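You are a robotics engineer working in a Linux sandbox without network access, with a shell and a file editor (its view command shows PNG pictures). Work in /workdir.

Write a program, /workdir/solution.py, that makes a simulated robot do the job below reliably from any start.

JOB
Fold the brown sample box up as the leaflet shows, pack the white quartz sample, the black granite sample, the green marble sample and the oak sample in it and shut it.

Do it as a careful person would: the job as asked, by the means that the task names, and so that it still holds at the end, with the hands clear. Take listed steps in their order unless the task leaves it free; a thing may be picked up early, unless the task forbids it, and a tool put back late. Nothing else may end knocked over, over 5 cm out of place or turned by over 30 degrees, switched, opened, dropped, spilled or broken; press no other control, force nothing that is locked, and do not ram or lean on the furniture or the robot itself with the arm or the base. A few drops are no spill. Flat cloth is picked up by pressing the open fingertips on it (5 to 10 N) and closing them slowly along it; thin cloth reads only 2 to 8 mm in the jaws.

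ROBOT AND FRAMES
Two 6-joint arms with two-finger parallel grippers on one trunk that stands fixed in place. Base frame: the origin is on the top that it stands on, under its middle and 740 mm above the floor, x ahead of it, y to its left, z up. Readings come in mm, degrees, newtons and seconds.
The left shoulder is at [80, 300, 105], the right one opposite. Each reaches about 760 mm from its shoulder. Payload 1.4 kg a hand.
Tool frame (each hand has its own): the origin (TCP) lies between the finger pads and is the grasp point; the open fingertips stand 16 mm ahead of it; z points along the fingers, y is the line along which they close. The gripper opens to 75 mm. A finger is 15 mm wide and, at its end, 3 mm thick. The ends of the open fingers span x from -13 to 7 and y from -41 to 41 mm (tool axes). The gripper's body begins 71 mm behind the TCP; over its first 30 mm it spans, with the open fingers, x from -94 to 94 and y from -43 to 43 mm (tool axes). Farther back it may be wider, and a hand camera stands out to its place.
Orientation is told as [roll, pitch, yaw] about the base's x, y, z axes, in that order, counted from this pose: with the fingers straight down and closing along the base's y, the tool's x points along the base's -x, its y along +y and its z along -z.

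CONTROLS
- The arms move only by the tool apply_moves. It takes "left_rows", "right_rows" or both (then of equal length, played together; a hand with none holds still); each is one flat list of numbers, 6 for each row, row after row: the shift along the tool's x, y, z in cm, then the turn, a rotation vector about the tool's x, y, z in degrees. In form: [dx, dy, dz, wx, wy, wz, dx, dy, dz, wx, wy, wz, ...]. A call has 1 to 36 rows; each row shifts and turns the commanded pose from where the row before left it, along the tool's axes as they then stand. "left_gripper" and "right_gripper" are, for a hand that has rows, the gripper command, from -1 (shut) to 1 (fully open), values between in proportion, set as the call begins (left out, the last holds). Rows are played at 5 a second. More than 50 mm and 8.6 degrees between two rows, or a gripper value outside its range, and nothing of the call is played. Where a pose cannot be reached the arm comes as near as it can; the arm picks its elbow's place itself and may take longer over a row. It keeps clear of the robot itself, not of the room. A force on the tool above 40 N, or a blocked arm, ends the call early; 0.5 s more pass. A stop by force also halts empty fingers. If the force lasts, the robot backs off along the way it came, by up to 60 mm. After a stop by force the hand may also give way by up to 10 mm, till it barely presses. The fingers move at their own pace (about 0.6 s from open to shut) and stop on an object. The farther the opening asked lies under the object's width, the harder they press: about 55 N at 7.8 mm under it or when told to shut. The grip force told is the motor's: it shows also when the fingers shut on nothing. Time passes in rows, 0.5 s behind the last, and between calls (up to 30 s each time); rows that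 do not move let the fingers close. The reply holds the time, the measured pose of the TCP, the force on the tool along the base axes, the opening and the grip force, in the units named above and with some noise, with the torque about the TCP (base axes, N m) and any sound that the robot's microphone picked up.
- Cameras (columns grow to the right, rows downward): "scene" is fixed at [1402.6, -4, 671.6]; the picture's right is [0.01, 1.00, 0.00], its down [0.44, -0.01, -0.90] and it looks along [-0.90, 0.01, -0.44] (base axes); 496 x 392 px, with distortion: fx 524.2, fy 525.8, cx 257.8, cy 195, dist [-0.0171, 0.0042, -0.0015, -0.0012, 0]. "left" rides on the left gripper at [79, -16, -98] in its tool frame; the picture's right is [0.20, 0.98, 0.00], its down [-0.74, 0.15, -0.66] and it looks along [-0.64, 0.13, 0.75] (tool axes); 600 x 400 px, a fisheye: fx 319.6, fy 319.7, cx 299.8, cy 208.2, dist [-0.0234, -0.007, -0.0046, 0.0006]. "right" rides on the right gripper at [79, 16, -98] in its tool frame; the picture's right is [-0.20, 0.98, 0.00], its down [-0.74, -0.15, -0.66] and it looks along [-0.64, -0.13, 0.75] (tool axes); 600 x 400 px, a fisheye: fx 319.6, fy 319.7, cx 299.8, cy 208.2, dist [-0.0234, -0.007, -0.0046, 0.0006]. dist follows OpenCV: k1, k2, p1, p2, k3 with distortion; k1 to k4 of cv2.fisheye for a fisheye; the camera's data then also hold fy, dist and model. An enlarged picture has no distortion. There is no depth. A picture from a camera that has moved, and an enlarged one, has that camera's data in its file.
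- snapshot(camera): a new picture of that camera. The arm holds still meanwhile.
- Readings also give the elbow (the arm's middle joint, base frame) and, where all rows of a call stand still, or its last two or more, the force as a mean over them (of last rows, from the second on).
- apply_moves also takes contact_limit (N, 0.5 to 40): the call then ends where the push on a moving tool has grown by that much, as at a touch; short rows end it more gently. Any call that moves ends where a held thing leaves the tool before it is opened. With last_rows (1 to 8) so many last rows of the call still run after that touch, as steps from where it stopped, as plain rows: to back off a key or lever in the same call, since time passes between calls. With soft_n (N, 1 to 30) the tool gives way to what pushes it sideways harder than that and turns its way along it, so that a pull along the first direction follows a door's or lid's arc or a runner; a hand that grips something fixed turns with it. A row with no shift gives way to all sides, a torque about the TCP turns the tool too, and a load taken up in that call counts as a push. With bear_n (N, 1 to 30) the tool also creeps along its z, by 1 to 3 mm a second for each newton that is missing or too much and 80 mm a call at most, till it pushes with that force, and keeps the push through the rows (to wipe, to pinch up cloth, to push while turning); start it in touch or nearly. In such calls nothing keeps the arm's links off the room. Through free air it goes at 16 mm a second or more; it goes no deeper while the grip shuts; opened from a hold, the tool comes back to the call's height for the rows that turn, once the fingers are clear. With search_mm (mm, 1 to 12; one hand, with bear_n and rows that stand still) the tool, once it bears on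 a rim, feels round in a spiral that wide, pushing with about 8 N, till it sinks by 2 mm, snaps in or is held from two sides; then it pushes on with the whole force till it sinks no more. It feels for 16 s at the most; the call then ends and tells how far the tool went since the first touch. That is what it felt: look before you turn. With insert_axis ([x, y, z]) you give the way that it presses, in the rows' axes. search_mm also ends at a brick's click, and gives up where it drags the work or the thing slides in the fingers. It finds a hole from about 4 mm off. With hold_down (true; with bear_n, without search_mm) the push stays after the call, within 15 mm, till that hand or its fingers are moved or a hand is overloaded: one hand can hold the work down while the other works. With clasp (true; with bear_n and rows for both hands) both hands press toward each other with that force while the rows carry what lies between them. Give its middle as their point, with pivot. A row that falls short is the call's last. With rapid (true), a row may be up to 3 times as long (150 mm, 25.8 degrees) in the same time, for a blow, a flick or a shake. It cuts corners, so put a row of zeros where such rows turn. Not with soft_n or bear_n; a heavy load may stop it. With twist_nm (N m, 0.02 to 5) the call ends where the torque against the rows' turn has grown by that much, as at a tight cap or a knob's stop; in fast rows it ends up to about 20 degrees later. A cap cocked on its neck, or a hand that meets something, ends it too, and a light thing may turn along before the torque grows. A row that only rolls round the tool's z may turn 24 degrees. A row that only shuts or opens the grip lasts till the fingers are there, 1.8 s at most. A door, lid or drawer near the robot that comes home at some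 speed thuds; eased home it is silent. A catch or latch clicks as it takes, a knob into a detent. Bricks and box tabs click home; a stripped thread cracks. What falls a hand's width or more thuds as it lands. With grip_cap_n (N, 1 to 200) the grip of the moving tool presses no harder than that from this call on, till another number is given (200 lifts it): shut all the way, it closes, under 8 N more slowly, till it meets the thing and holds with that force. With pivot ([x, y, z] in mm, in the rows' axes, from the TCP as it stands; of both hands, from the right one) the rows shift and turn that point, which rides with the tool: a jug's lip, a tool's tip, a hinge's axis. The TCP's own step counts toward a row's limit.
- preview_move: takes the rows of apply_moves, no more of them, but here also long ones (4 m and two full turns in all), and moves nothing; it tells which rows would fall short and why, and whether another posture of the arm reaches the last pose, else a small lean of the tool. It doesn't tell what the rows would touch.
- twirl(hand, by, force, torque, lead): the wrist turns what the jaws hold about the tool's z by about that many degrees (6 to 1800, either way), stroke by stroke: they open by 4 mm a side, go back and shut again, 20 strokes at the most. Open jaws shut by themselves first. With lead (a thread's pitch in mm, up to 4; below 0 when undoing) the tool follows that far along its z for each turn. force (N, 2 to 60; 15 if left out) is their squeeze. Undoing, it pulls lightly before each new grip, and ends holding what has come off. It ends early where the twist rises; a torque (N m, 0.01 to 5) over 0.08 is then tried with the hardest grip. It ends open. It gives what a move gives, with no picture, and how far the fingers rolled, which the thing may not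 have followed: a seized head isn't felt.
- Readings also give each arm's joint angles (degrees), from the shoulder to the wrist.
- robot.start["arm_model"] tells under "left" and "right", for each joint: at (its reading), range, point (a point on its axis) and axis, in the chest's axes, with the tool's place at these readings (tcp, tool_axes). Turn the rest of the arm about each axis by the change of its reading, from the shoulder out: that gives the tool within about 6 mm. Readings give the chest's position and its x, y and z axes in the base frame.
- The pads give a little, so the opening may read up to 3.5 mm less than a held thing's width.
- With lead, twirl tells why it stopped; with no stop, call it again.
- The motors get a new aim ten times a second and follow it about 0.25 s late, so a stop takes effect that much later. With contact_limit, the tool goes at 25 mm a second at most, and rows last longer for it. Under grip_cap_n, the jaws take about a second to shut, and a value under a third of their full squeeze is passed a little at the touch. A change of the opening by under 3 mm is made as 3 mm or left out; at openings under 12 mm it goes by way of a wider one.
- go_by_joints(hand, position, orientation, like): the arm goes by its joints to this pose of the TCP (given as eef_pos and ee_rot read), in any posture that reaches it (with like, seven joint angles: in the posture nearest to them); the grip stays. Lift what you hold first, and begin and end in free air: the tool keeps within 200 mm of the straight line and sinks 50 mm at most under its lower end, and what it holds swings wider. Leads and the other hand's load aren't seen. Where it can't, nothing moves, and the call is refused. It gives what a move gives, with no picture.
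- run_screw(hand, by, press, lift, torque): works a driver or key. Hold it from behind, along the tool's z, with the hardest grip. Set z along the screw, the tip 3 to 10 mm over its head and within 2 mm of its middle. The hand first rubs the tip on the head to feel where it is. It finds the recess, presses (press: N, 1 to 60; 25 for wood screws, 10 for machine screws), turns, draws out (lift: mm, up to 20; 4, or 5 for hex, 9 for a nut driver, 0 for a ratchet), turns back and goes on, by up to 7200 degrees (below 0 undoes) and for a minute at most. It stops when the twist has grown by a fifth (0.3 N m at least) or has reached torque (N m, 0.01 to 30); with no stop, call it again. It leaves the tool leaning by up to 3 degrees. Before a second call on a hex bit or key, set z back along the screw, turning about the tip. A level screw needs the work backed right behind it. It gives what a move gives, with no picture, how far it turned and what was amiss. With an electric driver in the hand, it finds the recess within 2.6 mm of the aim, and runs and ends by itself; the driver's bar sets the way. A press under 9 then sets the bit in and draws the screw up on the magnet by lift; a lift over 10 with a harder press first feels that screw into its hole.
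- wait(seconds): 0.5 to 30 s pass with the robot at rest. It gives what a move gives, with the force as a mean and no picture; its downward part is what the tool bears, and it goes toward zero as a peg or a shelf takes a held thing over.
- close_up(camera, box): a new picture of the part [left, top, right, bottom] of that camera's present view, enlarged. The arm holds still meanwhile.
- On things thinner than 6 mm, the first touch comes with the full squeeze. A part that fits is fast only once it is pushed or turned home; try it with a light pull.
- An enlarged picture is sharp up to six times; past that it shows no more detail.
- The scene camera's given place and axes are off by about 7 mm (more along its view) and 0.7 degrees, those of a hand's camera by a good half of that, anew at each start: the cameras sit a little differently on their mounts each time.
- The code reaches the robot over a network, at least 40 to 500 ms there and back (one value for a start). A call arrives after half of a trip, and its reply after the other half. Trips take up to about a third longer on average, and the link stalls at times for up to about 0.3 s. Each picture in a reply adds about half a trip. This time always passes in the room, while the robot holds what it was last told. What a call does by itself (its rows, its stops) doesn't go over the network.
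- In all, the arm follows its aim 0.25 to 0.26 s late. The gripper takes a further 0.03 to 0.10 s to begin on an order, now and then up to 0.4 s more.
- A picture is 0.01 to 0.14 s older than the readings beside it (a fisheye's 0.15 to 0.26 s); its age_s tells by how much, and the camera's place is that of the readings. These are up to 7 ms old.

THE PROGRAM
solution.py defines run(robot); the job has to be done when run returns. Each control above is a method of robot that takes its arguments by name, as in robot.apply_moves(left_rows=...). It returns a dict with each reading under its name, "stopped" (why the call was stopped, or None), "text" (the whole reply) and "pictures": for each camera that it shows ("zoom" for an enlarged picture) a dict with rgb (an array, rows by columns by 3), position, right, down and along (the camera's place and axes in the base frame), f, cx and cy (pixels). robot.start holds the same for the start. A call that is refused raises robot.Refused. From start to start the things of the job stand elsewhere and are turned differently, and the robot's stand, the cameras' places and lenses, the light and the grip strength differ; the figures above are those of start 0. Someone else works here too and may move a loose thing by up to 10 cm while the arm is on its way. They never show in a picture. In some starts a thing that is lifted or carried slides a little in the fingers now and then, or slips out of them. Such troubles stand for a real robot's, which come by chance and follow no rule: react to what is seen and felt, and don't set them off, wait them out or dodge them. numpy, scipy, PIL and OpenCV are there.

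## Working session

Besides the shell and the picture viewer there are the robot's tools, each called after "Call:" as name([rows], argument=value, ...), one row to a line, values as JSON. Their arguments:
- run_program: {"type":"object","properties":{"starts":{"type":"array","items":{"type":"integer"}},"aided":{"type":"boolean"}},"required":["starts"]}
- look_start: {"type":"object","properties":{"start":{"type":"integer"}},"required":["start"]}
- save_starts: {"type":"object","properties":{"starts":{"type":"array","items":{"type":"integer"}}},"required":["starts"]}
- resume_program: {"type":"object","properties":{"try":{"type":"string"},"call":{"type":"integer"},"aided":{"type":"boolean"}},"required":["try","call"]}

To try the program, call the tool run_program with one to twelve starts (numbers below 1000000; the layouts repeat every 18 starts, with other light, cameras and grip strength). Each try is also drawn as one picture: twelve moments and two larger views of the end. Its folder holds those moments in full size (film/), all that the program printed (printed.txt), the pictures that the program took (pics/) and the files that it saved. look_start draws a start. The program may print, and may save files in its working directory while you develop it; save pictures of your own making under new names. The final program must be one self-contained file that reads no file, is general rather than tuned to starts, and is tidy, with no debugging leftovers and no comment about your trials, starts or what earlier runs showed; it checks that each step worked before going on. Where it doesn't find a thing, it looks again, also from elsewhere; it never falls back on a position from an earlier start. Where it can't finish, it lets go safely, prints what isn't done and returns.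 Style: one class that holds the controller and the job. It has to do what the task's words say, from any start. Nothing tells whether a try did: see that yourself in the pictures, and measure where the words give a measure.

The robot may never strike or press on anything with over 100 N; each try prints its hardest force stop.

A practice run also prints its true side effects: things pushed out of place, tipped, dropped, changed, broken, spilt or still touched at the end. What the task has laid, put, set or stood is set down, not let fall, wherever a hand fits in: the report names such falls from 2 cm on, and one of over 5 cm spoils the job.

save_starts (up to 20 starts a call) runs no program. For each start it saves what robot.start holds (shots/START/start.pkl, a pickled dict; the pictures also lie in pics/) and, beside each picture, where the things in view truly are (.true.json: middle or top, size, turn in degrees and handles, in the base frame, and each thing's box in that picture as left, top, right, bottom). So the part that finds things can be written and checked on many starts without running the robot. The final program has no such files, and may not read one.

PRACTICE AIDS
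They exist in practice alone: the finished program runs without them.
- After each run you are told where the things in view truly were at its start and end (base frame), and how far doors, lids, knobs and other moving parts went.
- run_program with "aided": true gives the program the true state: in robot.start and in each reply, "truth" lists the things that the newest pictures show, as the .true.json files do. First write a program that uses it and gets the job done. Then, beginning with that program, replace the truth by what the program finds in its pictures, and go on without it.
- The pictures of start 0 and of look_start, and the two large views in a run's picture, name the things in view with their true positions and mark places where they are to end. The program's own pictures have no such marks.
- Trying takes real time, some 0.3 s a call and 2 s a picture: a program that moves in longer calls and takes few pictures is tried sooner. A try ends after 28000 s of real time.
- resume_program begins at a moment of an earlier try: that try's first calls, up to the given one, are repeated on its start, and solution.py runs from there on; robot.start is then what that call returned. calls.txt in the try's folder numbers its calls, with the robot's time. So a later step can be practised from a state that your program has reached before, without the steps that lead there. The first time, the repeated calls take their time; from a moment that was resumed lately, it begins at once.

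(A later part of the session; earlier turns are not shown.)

```bash
cd /workdir; cat dev/xp.py dev/p1.py dev/p2.py dev/p3.py dev/p4.py dev/p5.py
```

```text
STATE=None
class X(Arm):
    """exploration: known calibration, box pose from truth"""
    hide=()
    def __init__(s,robot):
        Arm.__init__(s,robot)
        s.offset={'left':np.array([-1.1,0.9,-0.9,0.3,2.5,0.2]),'right':np.array([-1.6,1.4,-1.0,1.9,0.3,-2.6])}
        if STATE:
            st=pickle.loads(bytes.fromhex(STATE)); s.__dict__.update(st); s.note(robot.start); s.ncall-=1
        else:
            s.scene={k:v for k,v in robot.start['pictures']['scene'].items() if k!='rgb'}; s.sync()
        s.boxframe()
    def boxframe(s):
        b=s.things['box']; s.B=turn(UP,b['yaw']); s.b=np.array(b['centre'][:2]+[0.]); s.yaw=b['yaw']
    def W(s,x,y,z): return s.b+s.B@[x,y,z]
    def mark(s,tag):
        print('MARK',tag,s.ncall)
        open(f'state_{s.ncall}.txt','w').write(pickle.dumps({'aim':{h:tuple(a) for h,a in s.aim.items()},**{k:getattr(s,k) for k in ('sent','things','scene','ncall')}}).hex())
    def zoom(s,P,half=130):
        c=s.scene; d=np.asarray(P)-c['position']; z=d@c['along']; u=c['cx']+c['f']*(d@c['right'])/z; v=c['cy']+c['f']*(d@c['down'])/z; k=half*c['f']/z
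        return s.note(s.robot.close_up(camera='scene',box=[float(max(0,u-k)),float(max(0,v-k*.79)),float(min(496,u+k)),float(min(392,v+k*.79))]))
    def snap(s,h): return s.note(s.robot.snapshot(camera=h))
    def rep(s,tag,*hands,end='\n'):
        b=s.things['box']
        ab=lambda k:''.join(w[0] for w in k.split()).upper() if k not in('lid','lid flap') else k[-4:].strip()
        snd=[l for l in s.r['text'].split('\n') if 'click' in l or 'thud' in l or 'sound' in l]
        f=lambda v:','.join(f'{x:.1f}' for x in v)
        print(f"{tag:7s}{s.r['time_s']:.0f}s",*[f"{h[0]} {f((s.pose(h)[0]-s.b)@s.B)} e{f((s.pose(h)[0]-s.aim[h].tip)@s.B)} F{f(s.felt(h)@s.B)} op{s.op(h):.0f} |" for h in hands],' '.join(f"{ab(k)}={v['now']:.0f}" for k,v in s.things.items() if 'now' in v and abs(v['now'])>1.5 and ab(k) not in s.hide),'|',*[int(v) for v in b['centre']],int(b['yaw']),b['tilt'],*snd,end=end)
    def hinge(s,xy,out,head):
        """frame of a crease: point xy and outward azimuth out in box axes; the hand heads along out+head"""
        o=s.W(*xy,0); az=s.yaw+out; u=toward(az)
        def pose(d,z,lean,fd=0,fz=0,along=0):
            return Aim(o+u*d+z*UP+toward(az+90)*along,tool(az+head,lean,az),u*fd+fz*UP)
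        return pose
    def az(s,h,p): return np.degrees(np.arctan2(p[1]-SHOULDER_Y[h],p[0]-60))
    def drag(s,pts,to,yaw,f=7):
        s.boxframe(); b0,y0=s.b.copy(),s.yaw
        def at(h,t,z,fz=0):
            p=b0+t*(np.r_[to,0]-b0)+turn(UP,y0+t*(yaw-y0))@[*pts[h],z]; a=s.az(h,p)
            v=np.r_[to,0]-b0+np.radians(yaw-y0)*np.cross(UP,p-b0-t*(np.r_[to,0]-b0)); v*=0.5*(0<t<=1)/np.linalg.norm(v)
            return Aim(p,tool(a,15,a+180),fz*(v-UP))
        s.swing(**{h:at(h,0,40) for h in pts},grip={h:0 for h in pts})
        s.move(**{h:[at(h,0,8),at(h,0,2,f)] for h in pts},mm=15)
        s.move(**{h:[at(h,t,2,f) for t in np.linspace(0,1,8)] for h in pts},mm=15); s.rep('drag',*pts)
        s.move(**{h:[at(h,1,2),at(h,1,60)] for h in pts}); s.boxframe()
    def park(s,h,**kw):
        y=SHOULDER_Y[h]; return s.swing(**{h:Aim(np.array([300,y*1.1,150.]),tool(0))},**kw)
    def heading(s,h,p,axis):
        a=s.az(h,p); return a+((axis-a+90)%180-90)
    def land(s,deep=5,**aims):
        up=lambda a,z:Aim(a.tip+z*UP,a.axes)
        s.move(**{h:up(a,8) for h,a in aims.items()})
        s.move(**{h:up(a,-deep) for h,a in aims.items()},mm=5)
        return {h:s.pose(h)[0]-a.tip for h,a in aims.items()}
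_init=X.__init__
def _i(s,robot):
    _init(s,robot); s.aim={h:Aim(*a) for h,a in s.aim.items()}
X.__init__=_i
cs=lambda a:(np.cos(np.radians(a)),np.sin(np.radians(a)))
def pinch(d,h,xy,out,L,cap,N,ths,z0=2.3,tilt=-3,gap=5):
    d.boxframe(); o=d.W(*xy,0); az=d.yaw+out; u=toward(az); head=d.heading(h,o,az+90)
    sg=np.sign(tool(head)[:,1]@u); D=75-L-gap; e=np.zeros(3)
    def A(lean,w,z,f): return by_finger(o+e-u*D+z*UP,tool(head,lean,az+180),-sg*w/2,-f*UP)
    def rep(t):
        p,R=d.pose(h); y=R[:,1]*sg*d.op(h)/2; a,b=p-y-o,p+y-o
        d.rep(t,end=''); print(' in %.1f %.1f out %.1f %.1f op %.1f g %.0f F'%(a@u,a[2],b@u,b[2],d.op(h),d.r[h+'_finger_force']),np.array(d.r[h+'_wrist_force'])@d.B)
    d.swing(**{h:A(tilt,75,50,0)},grip={h:75},grip_cap_n=cap)
    e=d.land(**{h:A(tilt,75,z0,0)})[h]; rep('land')
    d.move(**{h:[A(tilt,75,z0,3),A(tilt,75,z0,N)]},newton=6); rep('press')
    d.move(**{h:A(tilt,D+L,z0,N)},grip={h:0},hold=4); rep('pinch')
    for th in ths:
        c,s=cs(th); x,z=D+L*c,L*s
        d.move(**{h:A(np.degrees(np.arctan2(z,x)),np.hypot(x,z),z0,N)},deg=3); rep(f'th{th}')
    d.zoom(o,100)
    lean=np.degrees(np.arctan2(z,x))
    d.move(**{h:A(lean,np.hypot(x,z),z0+3,0)},newton=8)
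    d.move(**{h:[A(lean,75,z0+12,0),A(lean/2,75,z0+50,0),A(0,75,z0+80,0)]},grip={h:75}); rep('off')
def two(d,h,g,xy,out,L,F,ths,ln=5,far=120):
    d.boxframe(); o=d.W(*xy,0); az=d.yaw+out; u=toward(az); head=d.heading(h,o,az+90)
    sg=np.sign(tool(head)[:,1]@u); e=np.zeros(3)
    def A(r,z,lean,fd=0,fz=0): return by_finger(o+e+u*r+z*UP,tool(head,lean,az),sg*37.5,fd*u+fz*UP)
    P=o-u*far+2*UP; a=d.az(g,P); G=Aim(P,tool(a,25,a+180))
    def rep(t):
        p,R=d.pose(h); b=p+R[:,1]*sg*d.op(h)/2-o
        d.rep(t,end=''); print(' pad %.1f %.1f op %.1f F'%(b@u,b[2],d.op(h)),d.felt(h)@d.B,np.array(d.r[h+'_wrist_force'])@d.B,'hold',(d.pose(g)[0]-P)@d.B,np.array(d.r[g+'_wrist_force'])@d.B)
    d.swing(**{h:A(L+5,50,ln),g:Aim(P+50*UP,G.axes)},grip={h:75,g:0},grip_cap_n=200)
    E=d.land(**{h:A(L+5,0,ln),g:G}); rep('land'); e=E[h]*UP; P=P+E[g]
    d.move(**{h:[A(L+5,0,ln,0,-4),A(L+5,0,ln,0,-4),A(L-2,0,ln,-7,-4)],g:[Aim(P,G.axes,-4*UP),Aim(P,G.axes,-15*UP),Aim(P,G.axes,-15*UP)]},newton=4); rep('edge')
    p,R=d.pose(h); e=e+u*((p+R[:,1]*sg*37.5-o)@u-L+2)
    d.move(**{h:A(L-2,0,ln,-F,-4),g:Aim(P,G.axes,-15*UP+u*F/3)},newton=3); rep('load')
    for th in ths:
        c,s=cs(th); T=min(5.3,th/3.8)
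        d.move(**{h:A((L-2)*c,L*s,ln-th/3,-F*c-T*s,-F*s+T*c)},mm=4); rep(f'th{th}')
    d.zoom(o,100)
    c,s=cs(th-15)
    d.move(**{h:[A(L*c,L*s,ln-th/3,-2,0),A(L+12,L*s,0),A(L+12,80,0)],g:[Aim(P,G.axes,-15*UP),Aim(P,G.axes),Aim(P+60*UP,G.axes)]}); rep('off')
def hold(d,g,xy,lean_az=None,lean=25,head=None):
    P=d.W(*xy,2); a=d.az(g,P); la=a+180 if lean_az is None else lean_az
    return Aim(P,tool(a if head is None else d.heading(g,P,head),lean,la))
up=lambda a,z:Aim(a.tip+z*UP,a.axes)
def side(d,h,g,sx,end=112,F=15,ln=4.5,w=40,L=47.8):
    d.boxframe(); o=d.W(sx*76.5,0,0); az=d.yaw+90-90*sx; u=toward(az); head=d.heading(h,o,az+90)
    sg=np.sign(tool(head)[:,1]@u); e=np.zeros(3)
    def A(r,z,lean,fd=0,fz=0): return by_finger(o+e+u*r+z*UP,tool(head,lean,az),sg*w/2,fd*u+fz*UP)
    G=hold(d,g,(-sx*25,0),az+180,25,az+90); P=G.tip
    def pad(): p,R=d.pose(h); b=p+R[:,1]*sg*d.op(h)/2-o; return b@u,b[2]
    def rep(t):
        d.rep(t,end=''); print(' pad %.1f %.1f op %.1f F'%(*pad(),d.op(h)),d.felt(h)@d.B,'hold',(d.pose(g)[0]-P)@d.B)
    d.swing(**{h:A(L+7,70,ln),g:up(G,70)},grip={h:w,g:0})
    E=d.land(**{h:A(L+7,0,ln),g:G}); e=E[h]*UP; P=P+E[g]
    H=lambda f=0,fz=15:Aim(P,G.axes,-fz*UP+u*f/2)
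    d.move(**{g:[H(0,4),H()]})
    def arc(th,f,lean):
        c,s=cs(th); T=min(5.3,th/3.8)
        d.move(**{h:A((L-4)*c+1.5*s,min((L-2)*s,38),lean,-f*c-T*s,-f*s+T*c),g:H(f*c+T*s)},mm=4); rep(f'th{th}')
    d.move(**{h:[A(L+7,0,ln,0,-3),A(L-2,0,ln,-7,-4),A(L-4,0,ln,-F,-6)],g:[H(),H(5),H(F)]},newton=3); rep('load')
    arc(15,F,ln-5); arc(33,F,ln-11)
    d.move(**{h:[A(L-4,12,0,-3),A(L+7,12,ln)],g:H()},mm=8); rep('let')
    ln=10
    d.move(**{h:A(L+7,-3,ln)},mm=6)
    d.move(**{h:[A(L+7,0,ln,0,-2),A(L-2,0,ln,-6,-2),A(L-4,0,ln,-11,-2)],g:[H(),H(5),H(11)]},newton=3); rep('load')
    for th,f in ((25,11),(45,8),(60,5)): arc(th,f,ln-th/6)
    w=16; d.move(**{h:d.aim[h]._replace(tip=d.aim[h].tip+12*u)},grip={h:w},mm=6); arc(75,2,0)
    z=36; r=z/np.tan(np.radians(end))+1.6-2; k=r
    for i in range(3):
        d.move(**{h:A(k,z,0,-6,-2)},mm=5); rep('over'); err=pad()[0]-r
        if err<1: break
        k-=err
    d.move(**{h:[A(6,z,0),A(6,90,0),A(40,90,0)],g:[H(),H(0,0),Aim(P+80*UP,G.axes)]},mm=15); rep('off')
def press(d,g,G,f=12):
    d.swing(**{g:up(G,80)},grip={g:0}); P=G.tip+d.land(**{g:G})[g]; d.move(**{g:[Aim(P,G.axes,-4*UP),Aim(P,G.axes,-f*UP)]})
def release(d,g): a=d.aim[g]; d.move(**{g:[up(a,0),up(a,90)]})
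def ear(d,h,sx,sy,w=55,shut=24,z=30,r=36,T=1.5,th0=-30):
    d.boxframe(); o=d.W(sx*76.5,sy*73.2,z); R=tool(d.heading(h,o,d.yaw+90)); ex,ey=d.B[:,0]*sx,d.B[:,1]*sy
    lead=6+18*(R[:,0]@ey>0); sg=-np.sign(R[:,1]@ex)
    def A(x,y,w,f=np.zeros(3),dz=0): return by_finger(o+ex*x+ey*(y+lead)+dz*UP,R,sg*w/2,f)
    def arc(th): c,s=cs(th); return A(12-(r+4)*s,r*c+1.5,w,-T*(ex*c+ey*s)*np.clip(th/30,0,1))
    def rep(t):
        p=d.pose(h)[0]+R[:,1]*sg*d.op(h)/2-o; d.rep(t,end=''); print(' finger %.0f %.0f op %.0f'%(p@ex,p@ey-lead,d.op(h)),d.felt(h)@d.B)
    d.swing(**{h:up(arc(th0),50)},grip={h:w})
    d.move(**{h:[arc(th) for th in range(th0,136,15)]},mm=10); rep('sweep')
    d.move(**{h:A(2-shut,-36,shut)},grip={h:shut},mm=10,hold=2); rep('pinch')
    d.move(**{h:[A(-26,-25,45),A(-26,-25,45,dz=50)]},grip={h:45},mm=12); rep('off')
def again(d,h,g,sx,plan):
    d.boxframe(); o=d.W(sx*76.5,0,0); az=d.yaw+90-90*sx; u=toward(az); head=d.heading(h,o,az+90)
    def A(r,z,fd=0,fz=0): return Aim(o+u*r+z*UP,tool(head,8,az),fd*u+fz*UP)
    G=hold(d,g,(-sx*35,0),az+180,25,az+90); P=G.tip
    def rep(t): d.rep(t,h)
    d.swing(**{h:A(45,80),g:up(G,80)},grip={h:0,g:0})
    P=P+d.land(**{g:G})[g]; d.move(**{g:[Aim(P,G.axes,-4*UP),Aim(P,G.axes,-12*UP)]})
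    for pts,t in plan:
        d.move(**{h:[A(45,60),A(45,33)]})
        for p in pts: d.move(**{h:A(*p)},mm=10); rep('push')
        if t: d.note(d.robot.wait(seconds=t)); rep('held')
        d.move(**{h:[A(pts[-1][0],40),A(20,60),A(45,70)]}); rep('off')
    d.move(**{g:[Aim(P,G.axes),Aim(P+80*UP,G.axes)]})
def front(d,h,g,F=13,w=40):
    d.boxframe(); o=d.W(0,-76.5,0); az=d.yaw-90; u=toward(az); head=d.heading(h,o,az+90)
    sg=np.sign(tool(head)[:,1]@u); e=np.zeros(3); L=47.5; r0=51.5
    def A(r,z,lean,fd=0,fz=0,k=1): return by_finger(o+e+u*r+z*UP,tool(head,lean,az),k*sg*w/2,fd*u+fz*UP)
    G=hold(d,g,(0,25),d.yaw+60,28,az+90); P=G.tip
    def pad(k=1): p,R=d.pose(h); b=p+R[:,1]*k*sg*d.op(h)/2-o; return b@u,b[2]
    def rep(t,k=1):
        d.rep(t,end=''); print(' pad %.1f %.1f op %.1f F'%(*pad(k),d.op(h)),d.felt(h)@d.B)
    ln=4.5
    d.swing(**{h:A(r0+L+7,70,ln),g:up(G,80)},grip={h:w,g:0})
    E=d.land(**{h:A(r0+L+7,0,ln),g:G}); e=E[h]*UP; P=P+E[g]
    H=lambda f=0,fz=15:Aim(P,G.axes,-fz*UP+u*f/2)
    d.move(**{g:[H(0,4),H()]})
    def arc(th,f,lean):
        c,s=cs(th); T=min(5.3,th/7.5)
        d.move(**{h:A(r0+(L-4)*c+1.5*s,(L-2)*s,lean,-f*c-T*s,-f*s+T*c),g:H(f*c+T*s)},mm=4); rep(f'th{th}')
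    d.move(**{h:[A(r0+L+7,0,ln,0,-3),A(r0+L-2,0,ln,-7,-4)],g:[H(),H(5)]},newton=3); rep('edge')
    d.move(**{h:[A(r0+L-4,0,ln,-F,-6)],g:[H(F)]},newton=3); rep('load')
    arc(20,F,ln-6); arc(45,F,ln-14)
    d.move(**{h:[A(r0+L-4,14,0,-2),A(r0+L+7,14,ln)],g:H()},mm=8); rep('let')
    d.move(**{h:A(r0+L+7,-3,10)},mm=6)
    d.move(**{h:[A(r0+L+7,0,10,0,-2),A(r0+L-2,0,10,-5,-2)],g:[H(),H(5)]},newton=3); rep('load')
    for th,f in ((15,5),(30,4),(50,2.5),(70,1.5),(100,0)):
        c,s=cs(th); T=2.2 if th<40 else 1.5
        d.move(**{h:A(94*c,min(94*s,80),10-th/10,-f*c-T*s,-f*s+T*c),g:H(f)},mm=8); rep(f'up{th}')
    d.move(**{h:[A(70,85,0)],g:H()},mm=15); rep('free'); d.zoom(o,130)
    d.move(**{h:[A(85,100,0)]})
    d.mark('frontup')
def roll(d,h,w=50):
    d.boxframe(); o=d.W(0,-76.5,0); az=d.yaw-90; u=toward(az); R=tool(d.heading(h,o,az+90)); sg=np.sign(R[:,1]@u); o=o+R[:,0]*12
    def A(r,z,w,fd=0,fz=0): return by_finger(o+u*r+z*UP,R,-sg*w/2,fd*u+fz*UP)
    def rep(t):
        p,Q=d.pose(h); b=p-Q[:,1]*sg*d.op(h)/2-o; d.rep(t,end=''); print(' in %.1f %.1f op %.1f F'%(b@u,b[2],d.op(h)),d.felt(h)@d.B)
    d.move(**{h:[A(-10,105,w),A(50,105,w),A(45,75,w)]},grip={h:w})
    for r,z,fd,fz in ((15,76,-1,0),(-5,74,-1,-1),(-20,64,-1,-2),(-30,52,-1,-4),(-31,42,0,-4)):
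        d.move(**{h:A(r,z,w,fd,fz)},mm=6); rep('roll')
    d.zoom(o,100)
    d.move(**{h:A(-29,38,34,0,-4)},grip={h:34},mm=5); rep('back')
    d.move(**{h:A(-29,25,34,0,-4)},mm=5); rep('down')
    d.move(**{h:A(-22,18,24,0,-2)},grip={h:24},mm=5); rep('down'); d.zoom(o,100)
    d.move(**{h:A(-9,16,10)},grip={h:9},mm=5,hold=2); rep('pinch')
    d.move(**{h:A(-6,16,5)},grip={h:4},mm=5,hold=2); rep('pinch')
    d.move(**{h:[A(-18,16,30),A(-18,90,30)]},grip={h:30},mm=8); rep('off'); d.zoom(o,100)
def roll2(d,h,w=46):
    d.boxframe(); o=d.W(0,-76.5,0); az=d.yaw-90; u=toward(az); R=tool(d.heading(h,o,az+90)); sg=np.sign(R[:,1]@u); o=o+R[:,0]*12
    def A(r,z,w,fd=0,fz=0): return by_finger(o+u*r+z*UP,R,-sg*w/2,fd*u+fz*UP)
    def rep(t):
        p,Q=d.pose(h); b=p-Q[:,1]*sg*d.op(h)/2-o; d.rep(t,end=''); print(' in %.1f %.1f op %.1f F'%(b@u,b[2],d.op(h)),d.felt(h)@d.B)
    d.move(**{h:[A(-10,105,w),A(50,105,w),A(45,78,w)]},grip={h:w})
    for r,z,fd,fz in ((12,78,-1,0),(-8,76,-1,-1),(-24,66,-1,-2),(-34,54,0,-4),(-37,44,1,-6),(-37,34,1,-7),(-37,24,1,-5)):
        d.move(**{h:A(r,z,w,fd,fz)},mm=6); rep('roll')
    d.move(**{h:A(-26,18,30,0,-2)},grip={h:30},mm=5); rep('down')
    d.move(**{h:A(-16,16,18,0,0)},grip={h:18},mm=5); rep('down'); d.mark('half')
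    d.move(**{h:A(-29,4,32,0,-4)},grip={h:32},mm=5); rep('slide')
    d.move(**{h:A(-29,6,32,0,0)},mm=5); rep('slide')
    for w in (24,18,13,9,4):
        d.move(**{h:A(2-max(w,9),6,max(w,9))},grip={h:w},mm=5,hold=2); rep('pinch'); print(d.r[h+'_finger_force'])
    d.zoom(o,100)
    d.move(**{h:[A(-14,10,24),A(-14,90,24)]},grip={h:24},mm=8); rep('off'); d.zoom(o,100)
def click(d,h,g):
    d.boxframe(); o=d.W(0,-76.5,0); az=d.yaw-90; u=toward(az); R=tool(d.heading(h,o,az+90)); sg=np.sign(R[:,1]@u); o=o+R[:,0]*12
    def A(r,z,w,fd=0,fz=0): return by_finger(o+u*r+z*UP,R,-sg*w/2,fd*u+fz*UP)
    def rep(t):
        p,Q=d.pose(h); b=p-Q[:,1]*sg*d.op(h)/2-o; d.rep(t,end=''); print(' in %.1f %.1f op %.1f F'%(b@u,b[2],d.op(h)),d.felt(h)@d.B,d.r[h+'_finger_force'])
    d.move(**{h:A(-29,4,32,0,-4)},grip={h:32},mm=5); rep('slide')
    d.move(**{h:A(-29,8,32,0,0)},mm=5); rep('slide')
    for w in (26,22,19,16,12):
        d.grip(h,w); rep('pinch'); 
    print(d.r['text'][:1500])
    d.move(**{h:A(-10,16,12)},mm=5); rep('up'); d.mark('snapped')
    d.grip(h,6); rep('grip')
    for f in (5,10,15,20,25):
        d.move(**{h:A(-8,14,9,0,-f)},mm=5); rep('push')
    d.move(**{h:A(-8,14,9)},mm=5); d.grip(h,16); rep('open'); d.grip(h,30); rep('open');
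    d.move(**{h:[A(-18,14,30),A(-18,90,30)]},mm=8); rep('off'); d.zoom(o,100)
def seat(d,h):
    d.boxframe(); P=d.W(0,-72,52); R=tool(d.heading(h,P,d.yaw+90))
    d.move(**{h:[Aim(P+35*UP,R)]},grip={h:0},hold=2); d.move(**{h:[Aim(P+8*UP,R)]}); d.rep('above',h)
    d.move(**{h:[Aim(P-5*UP,R)]},mm=5); d.rep('on',h)
    for f in (6,12,20):
        d.move(**{h:Aim(P-5*UP,R,-f*UP)}); d.rep('seat',h)
    d.move(**{h:[Aim(P,R),Aim(P+40*UP,R)]}); d.rep('off',h)
def carry(d,h,to,yaw,tilt=0,lift=2):
    d.boxframe(); b0,y0=d.b.copy(),d.yaw; P=d.W(0,-73,22); hd=d.heading(h,P,y0)
    def A(t,z):
        y=y0+t*(yaw-y0); return Aim(b0+t*(np.r_[to,0]-b0)+turn(UP,y)@[0,-73,22+z],tool(hd+y-y0,tilt,y))
    d.swing(**{h:A(0,60)},grip={h:36}); d.move(**{h:A(0,0)},mm=15); d.grip(h,3); d.rep('grip',h)
    d.move(**{h:[A(t,lift) for t in np.linspace(0,1,8)]},mm=12); d.rep('moved',h)
    d.move(**{h:A(1,0)}); d.grip(h,36); d.move(**{h:A(1,60)}); d.rep('left',h); d.boxframe()
def fold(d,h,g,xy,out,L,hxy,push,F=15,ln=4.5,w=40,T0=5.9,hlean=25,hturn=0,wait=0,flip=0):
    d.boxframe(); o=d.W(*xy,0); az=d.yaw+out; u=toward(az); head=d.heading(h,o,az+90)+flip
    sg=np.sign(tool(head)[:,1]@u); e=np.zeros(3)
    def A(r,z,lean,fd=0,fz=0): return by_finger(o+e+u*r+z*UP,tool(head,lean,az),sg*w/2,fd*u+fz*UP)
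    G=hold(d,g,hxy,az+180+hturn,hlean,az+90); P=G.tip
    def pad(): p,R=d.pose(h); b=p+R[:,1]*sg*d.op(h)/2-o; return b@u,b[2]
    def rep(t):
        d.rep(t,end=''); print(' pad %.1f %.1f op %.1f F'%(*pad(),d.op(h)),d.felt(h)@d.B)
    d.swing(**{h:A(L+7,70,ln),g:up(G,70)},grip={h:w,g:0})
    E=d.land(**{h:A(L+7,0,ln),g:G}); e=E[h]*UP; P=P+E[g]
    H=lambda f=0,fz=15:Aim(P,G.axes,-fz*UP+u*f/2)
    d.move(**{g:[H(0,4),H()]})
    def arc(th,f,lean):
        c,s=cs(th); T=min(T0,th/3.4)
        d.move(**{h:A((L-4)*c+1.5*s,min((L-2)*s,L-10),lean,-f*c-T*s,-f*s+T*c),g:H(f*c+T*s)},mm=4); rep(f'th{th}')
    d.move(**{h:[A(L+7,0,ln,0,-3),A(L-2,0,ln,-7,-4),A(L-4,0,ln,-F,-6)],g:[H(),H(5),H(F)]},newton=3); rep('load')
    arc(15,F,ln-5); arc(36,F,ln-11)
    d.move(**{h:[A(L-4,12,0,-3),A(L+7,12,ln)],g:H()},mm=8); rep('let')
    ln=10
    d.move(**{h:A(L+7,-3,ln)},mm=6)
    d.move(**{h:[A(L+7,0,ln,0,-2),A(L-2,0,ln,-6,-2),A(L-4,0,ln,-11,-2)],g:[H(),H(5),H(11)]},newton=3); rep('load')
    for th,f in ((25,11),(45,8),(60,5),(85,2)): arc(th,f,ln-th/8)
    d.move(**{h:[A(25,L-10,0),A(25,L+15,0)],g:H()},mm=15); rep('free'); w=0
    d.move(**{h:[A(L+3,L+15,0)]},grip={h:0},hold=2); d.move(**{h:[A(L+3,18,0)]})
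    for p in push: d.move(**{h:A(*p)},mm=8); rep('push')
    if wait: d.note(d.robot.wait(seconds=wait)); rep('held')
    d.move(**{h:[A(push[-1][0],25,0),A(0,50,0),A(30,90,0)],g:[H(),H(0,0),Aim(P+80*UP,G.axes)]},mm=15); rep('off')
OVER=[(5,27,0,-3,0),(-18,24,0,-3,-2),(-27,14,0,-1,-4),(-29,8,0,0,-4)]
def wallgrip(h,b,yaw,tip=0,tau=25,z=22,lift=0,X=15):
    k=1 if h=='left' else -1
    B=turn(UP,yaw); T=turn([1,0,0],-tip); hinge=np.array([0,76.5,0.])
    return Aim(np.r_[b[:2],lift]+B@(hinge+T@(np.array([X*k,-73,z])-hinge)),B@T@tool(90+90*k,tau,90-90*k))
def take(d,h,tau=25):
    d.boxframe(); a=wallgrip(h,d.b,d.yaw,tau=tau)
    d.swing(**{h:up(a,45)},grip={h:36}); d.move(**{h:a},mm=15); d.grip(h,0); d.rep('grip',h)
def slide(d,h,a,b,tau=25,n=6):
    a,b=np.array(a,float),np.array(b,float)
    d.move(**{h:[wallgrip(h,p[:2],p[2],p[3],tau,lift=p[4]) for p in np.linspace(a,b,n+1)[1:]]},mm=14,deg=5); d.rep('slide',h)
def leave(d,h):
    d.grip(h,36); d.move(**{h:up(d.aim[h],70)}); d.rep('left',h); d.boxframe()
def lidframe(d,beta,lam=0):
    c,s=cs(beta); o=d.W(0,76.5+48*c,1.5+48*s); c,s=cs(beta+lam); return o,d.B@[0,c,s],d.B@[0,-s,c]
def wingpose(d,sx,beta,lam,th,e=22,Yg=228,tau=0,back=0,pre=0):
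    o,S,N=lidframe(d,beta,lam); X=d.B[:,0]*sx; w=X*cs(th)[0]+N*cs(th)[1]
    p=o+S*(Yg-124.5+back)+X*71.8+w*e; w=X*cs(th+pre)[0]+N*cs(th+pre)[1]
    z=-(S*cs(tau)[0]+w*cs(tau)[1]); x=-(w*cs(tau)[0]-S*cs(tau)[1])
    return Aim(p,np.stack([x,np.cross(z,x),z],1))
def wing(d,h,sx,eps=55,end=155,wait=6):
    d.boxframe(); be,la=d.things['back wall']['now'],d.things['lid']['now']
    P=lambda *a,**k:wingpose(d,sx,*a,**k)
    d.swing(**{h:up(P(be,la,0,e=28,back=70),30)},grip={h:40}); d.move(**{h:[P(be,la,0,e=28,back=70),P(be,la,0,e=26)]},mm=15); d.rep('at',h)
    d.grip(h,0); d.rep('grip',h)
    d.move(**{h:P(eps-la,la,0,e=26)},mm=10); d.rep('raised',h)
    for a,b in ((0,40),(40,90),(90,130),(130,end)):
        d.move(**{h:[P(eps-la,la,t,e=26) for t in np.linspace(a,b,5)[1:]]}); d.rep('roll',h)
    d.note(d.robot.wait(seconds=wait)); d.rep('held',h); d.zoom(d.W(0,150,100),170)
    d.move(**{h:[P(eps-la,la,t,e=26) for t in np.linspace(end,92,5)[1:]]}); d.grip(h,24); d.rep('open',h)
    d.move(**{h:[P(eps-la,la,92,e=26,back=80)]}); d.rep('off',h)
```

```bash
cd /workdir; for r in 024 029 031 032 038 039; do d=$(ls -d runs/$r* | tail -1); echo "=== $d"; grep -v '^STATE' $d/solution.py | awk '/^def run/{f=1} f' | cut -c1-260 | tail -14; done; cat dev/vis.py dev/util.py
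```

```text
=== runs/024_start6
def run(robot):
    d=X(robot)
    d.drag({'left':(30,90),'right':(-10,-110)},(285,-50),70)
    d.park('right'); d.mark('placed')
    pinch(d,'left',(-76.5,0),180,47.8,15,26,(10,20,30,45,60))
    d.park('left')
    pinch(d,'right',(76.5,0),0,47.8,20,26,(10,20,30,45,60))
    d.park('right'); d.mark('lifted'); d.zoom(d.b,200)
=== runs/029_start6
def run(robot):
    d=X(robot)
    side(d,'left','right',1); d.zoom(d.b,200)
    side(d,'right','left',-1); d.mark('sides'); d.zoom(d.b,200)
=== runs/031_start6
def run(robot):
    d=X(robot)
    again(d,'left','right',1,[([(-10,36),(-25,32,-4,-2)],8)])
    again(d,'right','left',-1,[([(-10,36),(-28,30,-4,-2)],8)]); d.mark('sides')
    for h,g,sx in (('right','left',-1),('left','right',1)):
        d.park(g); d.boxframe(); press(d,g,hold(d,g,(-sx*35,0),d.yaw+90+90*sx,30,d.yaw+90))
        for sy in (-1,1): ear(d,h,sx,sy)
        d.park(h); release(d,g)
    d.park(g); d.mark('ears'); d.zoom(d.b,150)
=== runs/032_start6
def run(robot):
    d=X(robot)
    front(d,'right','left')
    roll(d,'right'); d.mark('rolled')
=== runs/038_start6
def run(robot):
    d=X(robot)
    click(d,"right","left"); d.mark('rolled')
=== runs/039_start6
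def run(robot):
    d=X(robot)
    release(d,'left'); d.park('left')
    seat(d,'right')
    carry(d,'right',(385,-65),82,tilt=-15); d.mark('moved'); d.zoom(d.W(0,100,0),250)
    fold(d,'right','left',(-71.8,205),180,39.2,(20,205),OVER); d.mark('lw')
    fold(d,'left','right',(71.8,205),0,39.2,(-20,205),OVER); d.mark('rw'); d.zoom(d.W(0,200,0),150)
from scipy.optimize import least_squares
from scipy import ndimage as ni
def project(cam,P):
    d=np.asarray(P,float)-np.asarray(cam['position'])
    x=d@np.asarray(cam['right']); y=d@np.asarray(cam['down']); z=d@np.asarray(cam['along'])
    f=cam['f']; fy=cam.get('fy',f); m=cam.get('model')
    if m=='fisheye':
        r=np.hypot(x,y)+1e-9; t=np.arctan2(r,z); k=cam['dist']; t2=t*t
        td=t*(1+t2*(k[0]+t2*(k[1]+t2*(k[2]+t2*k[3])))); a=x/r*td; b=y/r*td; bad=t>1.1
    else:
        zz=np.maximum(z,1e-3); a=x/zz; b=y/zz; bad=(z<=1)|(a*a+b*b>2)
        if m=='radial':
            k=cam['dist']; r2=a*a+b*b; s=1+r2*(k[0]+r2*(k[1]+r2*k[4]))
            a,b=a*s+2*k[2]*a*b+k[3]*(r2+2*a*a), b*s+k[2]*(r2+2*b*b)+2*k[3]*a*b
    return np.stack([np.where(bad,-1e4,cam['cx']+f*a),np.where(bad,-1e4,cam['cy']+fy*b)],-1)
def moved(cam,x,piv):
    c=dict(cam); R=Ro.from_rotvec(np.radians(x[3:6])).as_matrix()
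    c['position']=piv+R@(cam['position']-piv)+x[:3]
    for k in('right','down','along'): c[k]=R@cam[k]
    return c
HALF_OUT=[[(0,-175.5),(23,-175.5)],[(26,-178.7),(58,-178.7)],[(61,-175.5),(71.7,-175.5),(71.7,-133)],[(79,-131.7),(111,-131.7),(122.3,-113),(122.3,-75)],[(124.3,-72),(124.3,72)],[(122.5,75),(122.5,110),(113,129.3),(80,129.3)],
 [(84,134),(101,152),(111,176),(111,245),(72,259)],[(66,269),(55,307),(0,307)]]
HALF_CREASE=[[(76.5,-70),(76.5,70)],[(0,76.5),(72,76.5)],[(80,73.2),(120,73.2)],[(80,-73.2),(120,-73.2)],[(0,124.5),(68,124.5)],[(71.8,137),(71.8,255)],[(0,267.7),(64,267.7)],[(0,-76.5),(22,-76.5)],
 [(77.3,78),(77.3,122)],[(77.1,-78),(77.1,-122)],[(26,-69.3),(58,-69.3)],[(0,-124.5),(72,-124.5)],[(0,-131.2),(72,-131.2)]]
def flat_points(step=9):
    P=[];T=[];K=[];I=[];n=0
    for kind,ls in ((0,HALF_OUT),(1,HALF_CREASE)):
        for l in ls:
            for a,c in zip(l,l[1:]):
                a=np.array(a,float);c=np.array(c,float);L=np.linalg.norm(c-a);m=max(1,round(L/step))
                for sx in (1,-1):
                    for t in (np.arange(m)+.5)/m:
                        P.append([*((a+(c-a)*t)*[sx,1]),3]); T.append([*((c-a)/L*[sx,1]),0]); K.append(kind); I.append(n)
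                n+=1
    return np.array(P),np.array(T),np.array(K),np.array(I)
def responses(cam):
    """oriented edge and dark-line strength, 12 directions"""
    rgb=cam['rgb'].astype(np.float32); lg=np.log(rgb+12)
    ch=np.stack([lg.mean(-1),2.5*(lg[...,0]-lg[...,2])/2,4*(lg[...,1]-(lg[...,0]*.7+lg[...,2]*.3))],-1).astype(np.float32)
    E=[];Rg=[]
    y,x=np.mgrid[-9:10,-9:10]
    for a in np.arange(12)*np.pi/12:
        n=x*np.cos(a)+y*np.sin(a); t=-x*np.sin(a)+y*np.cos(a)
        k1=n*np.exp(-n*n/2/1.1**2-t*t/2/3.5**2); k1/=abs(k1).sum()/2
        g=np.exp(-n*n/2/1.8**2-t*t/2/3.5**2); k2=(n*n/1.8**2-1)*g; k2-=g*k2.sum()/g.sum(); k2/=abs(k2).sum()/2
        E.append(np.linalg.norm(cv2.filter2D(ch,-1,k1.astype(np.float32)),axis=-1)); Rg.append(cv2.filter2D(ch[...,0],-1,k2.astype(np.float32)))
    v=rgb.max(-1); dark=(v<0.42*np.percentile(v,75)).astype(np.uint8)
    dark=cv2.dilate(cv2.morphologyEx(dark,cv2.MORPH_OPEN,np.ones((8,8))),np.ones((13,13)))
    return np.array([E,np.maximum(Rg,0)]),dark
def fit_pose(cam,P,T,K,piv,sig=(6,3),coarse=True,resp=None):
    F,dark=resp or responses(cam); H,Wd=dark.shape
    S=F/(F+np.array([.09,.035],np.float32)[:,None,None,None]); S=S*S
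    def look(x):
        c=moved(cam,x,piv); uv=project(c,P); t=project(c,P+T)-uv; n=np.stack([-t[:,1],t[:,0]],1); n/=np.linalg.norm(n,axis=1)[:,None]+1e-9
        return uv,n,np.round(np.arctan2(n[:,1],n[:,0])/np.pi*12).astype(int)%12
    def inside(uv): return (uv[...,0]>3)&(uv[...,0]<Wd-4)&(uv[...,1]>3)&(uv[...,1]<H-4)
    def idx(uv): return np.round(uv[...,1]).astype(int).clip(0,H-1),np.round(uv[...,0]).astype(int).clip(0,Wd-1)
    sg=np.repeat(sig,3).astype(float)
    def refine(x,ranges):
        for rng in ranges:
            uv,n,o=look(x); s=np.arange(-rng,rng+.1,.5); q=uv[:,None]+n[:,None]*s[None,:,None]
            v,u=idx(q); ok=inside(q).all(1)&(dark[idx(uv)]==0)
            r=ni.map_coordinates(S.reshape(24,H,Wd),[np.broadcast_to((K*12+o)[:,None],v.shape),q[...,1],q[...,0]],order=1)*(1-dark[v,u])
            k=(r*np.exp(-.5*(s/rng/1.2)**2)).argmax(1); w=r[np.arange(len(k)),k]*ok*(k>0)*(k<len(s)-1); tgt=uv+n*s[k][:,None]
            m=w>.06
            if m.sum()<6: return x,0,0,np.zeros((6,6))
            Pm,tm,nm,wm=P[m],tgt[m],n[m],np.sqrt(w[m])
            for it in range(4):
                e=lambda x:((project(moved(cam,x,piv),Pm)-tm)*nm).sum(1).clip(-50,50)
                e0=e(x); J=np.stack([(e(x+.01*d)-e0)/.01 for d in np.eye(6)],1)
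                ww=wm**2/(1+(e0/max(1,rng/4))**2)**1.5
                x=x-np.linalg.solve((J.T*ww)@J+np.diag(1/sg**2),(J.T*ww)@e0+x/sg**2)
        good=(w[m]*np.exp(-.5*(e(x)/1.0)**2)).sum()
        return x,good-.5*((x/sg)**2).sum(),good/max(1,ok.sum()),(J.T*ww)@J
    starts=[np.zeros(6)]
    if coarse:
        rs=np.random.RandomState(0); X=rs.randn(6000,6)*sg*1.1
        uv,n,o=look(np.zeros(6)); ok=inside(uv); J=np.stack([(look(d*.1)[0]-uv)/.1 for d in np.eye(6)],-1)[ok]
        Sb=np.array([[cv2.GaussianBlur(cv2.dilate(a,np.ones((5,5))),(0,0),2) for a in b] for b in S]); Sb=(Sb-Sb.mean(1,keepdims=True)*.7)*(1-dark)
        q=uv[ok]+np.einsum('pij,nj->npi',J,X); v,u=idx(q); sc=(Sb[K[ok],o[ok],v,u]*inside(q)).sum(1)
        starts+=list(X[np.argsort(-sc)[:8]])
    out=max((refine(x,(10,6,4)) for x in starts),key=lambda r:r[1])
    return refine(out[0],(4,3,3))
def overlay(cam,P,K=None,sc=1):
    im=cv2.resize(cam['rgb'],None,fx=sc,fy=sc,interpolation=cv2.INTER_CUBIC)
    for i,(u,v) in enumerate(project(cam,P)):
        if u>0: cv2.circle(im,(int(((u+.5)*sc-.5)*8),int(((v+.5)*sc-.5)*8)),8,(0,0,255) if K is None or K[i]==0 else (255,0,0),-1,shift=3)
    return im
def warp(cam,P,img=None):
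    uv=project(cam,P).astype(np.float32)
    return cv2.remap(cam['rgb'] if img is None else img,uv[...,0],uv[...,1],cv2.INTER_LINEAR)
def mount_shift(cam,p,R,opening):
    """shift (tool axes) of the camera's place that puts the fingertips where the picture shows them"""
    tips=[];seen=[]
    for sy in (-1,1):
        y0=sy*(opening/2+1.5); zs=np.arange(-20,42,.25); ys=np.arange(-18,18,.25)+y0
        Z,Y=np.meshgrid(zs,ys,indexing='ij'); Q=np.stack([0*Y+7,Y,Z],-1)@R.T+p
        g=cv2.GaussianBlur(warp(cam,Q).astype(np.float32).mean(-1),(0,0),1)
        lo,hi=np.percentile(g[:20],8),np.median(g[-40:])
        if hi<1.7*lo: return None
        n,lab=cv2.connectedComponents((g<(lo+hi)/2).astype(np.uint8)); m=lab==np.bincount(lab[:5][lab[:5]>0]).argmax()
        top=np.nonzero(m.sum(1)>=6)[0].max()
        if top>len(zs)-8 or m[top-12].sum()>40: return None
        tips.append(np.array([7,y0,16.5])@R.T+p); seen.append(project(cam,np.array([7,ys[m[top-5]].mean(),zs[top]])@R.T+p))
    res=lambda s:np.r_[(project(dict(cam,position=cam['position']+R@s),np.array(tips))-seen).ravel()/.6,s/3]
    return least_squares(res,np.zeros(3)).x
import numpy as np, cv2, json, pickle
def project(cam,P):
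    P=np.asarray(P,float); d=P-np.asarray(cam['position'])
    x=d@np.asarray(cam['right']); y=d@np.asarray(cam['down']); z=d@np.asarray(cam['along'])
    f=cam['f']; fy=cam.get('fy',f); m=cam.get('model')
    if m=='fisheye':
        r=np.hypot(x,y)+1e-9; t=np.arctan2(r,z); k=cam['dist']; t2=t*t
        td=t*(1+t2*(k[0]+t2*(k[1]+t2*(k[2]+t2*k[3])))); a=x/r*td; b=y/r*td
        bad=t>1.25
    else:
        zz=np.maximum(z,1e-3); a=x/zz; b=y/zz; bad=(z<=1)|(a*a+b*b>2)
        if m=='radial':
            k=cam['dist']; r2=a*a+b*b; s=1+r2*(k[0]+r2*(k[1]+r2*k[4]))
            a,b=a*s+2*k[2]*a*b+k[3]*(r2+2*a*a), b*s+k[2]*(r2+2*b*b)+2*k[3]*a*b
    u=np.where(bad,-1e4,cam['cx']+f*a); v=np.where(bad,-1e4,cam['cy']+fy*b)
    return np.stack([u,v],-1)
def warp(cam,P):
    uv=project(cam,P).astype(np.float32)
    return cv2.remap(cam['rgb'],uv[...,0],uv[...,1],cv2.INTER_CUBIC)
def start(i): return pickle.load(open(f'/workdir/shots/{i}/start.pkl','rb'))
def truth(i):
    th={}
    for c in ['scene','left','right']:
        for t in json.load(open(f'/workdir/shots/{i}/pics/000_{c}.true.json'))['things']: th[t['name']]=t
    return th
def loadpic(path):
    from PIL import Image
    c=json.load(open(path[:-4]+'.json')); c['rgb']=np.array(Image.open(path).convert('RGB')); return c
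```

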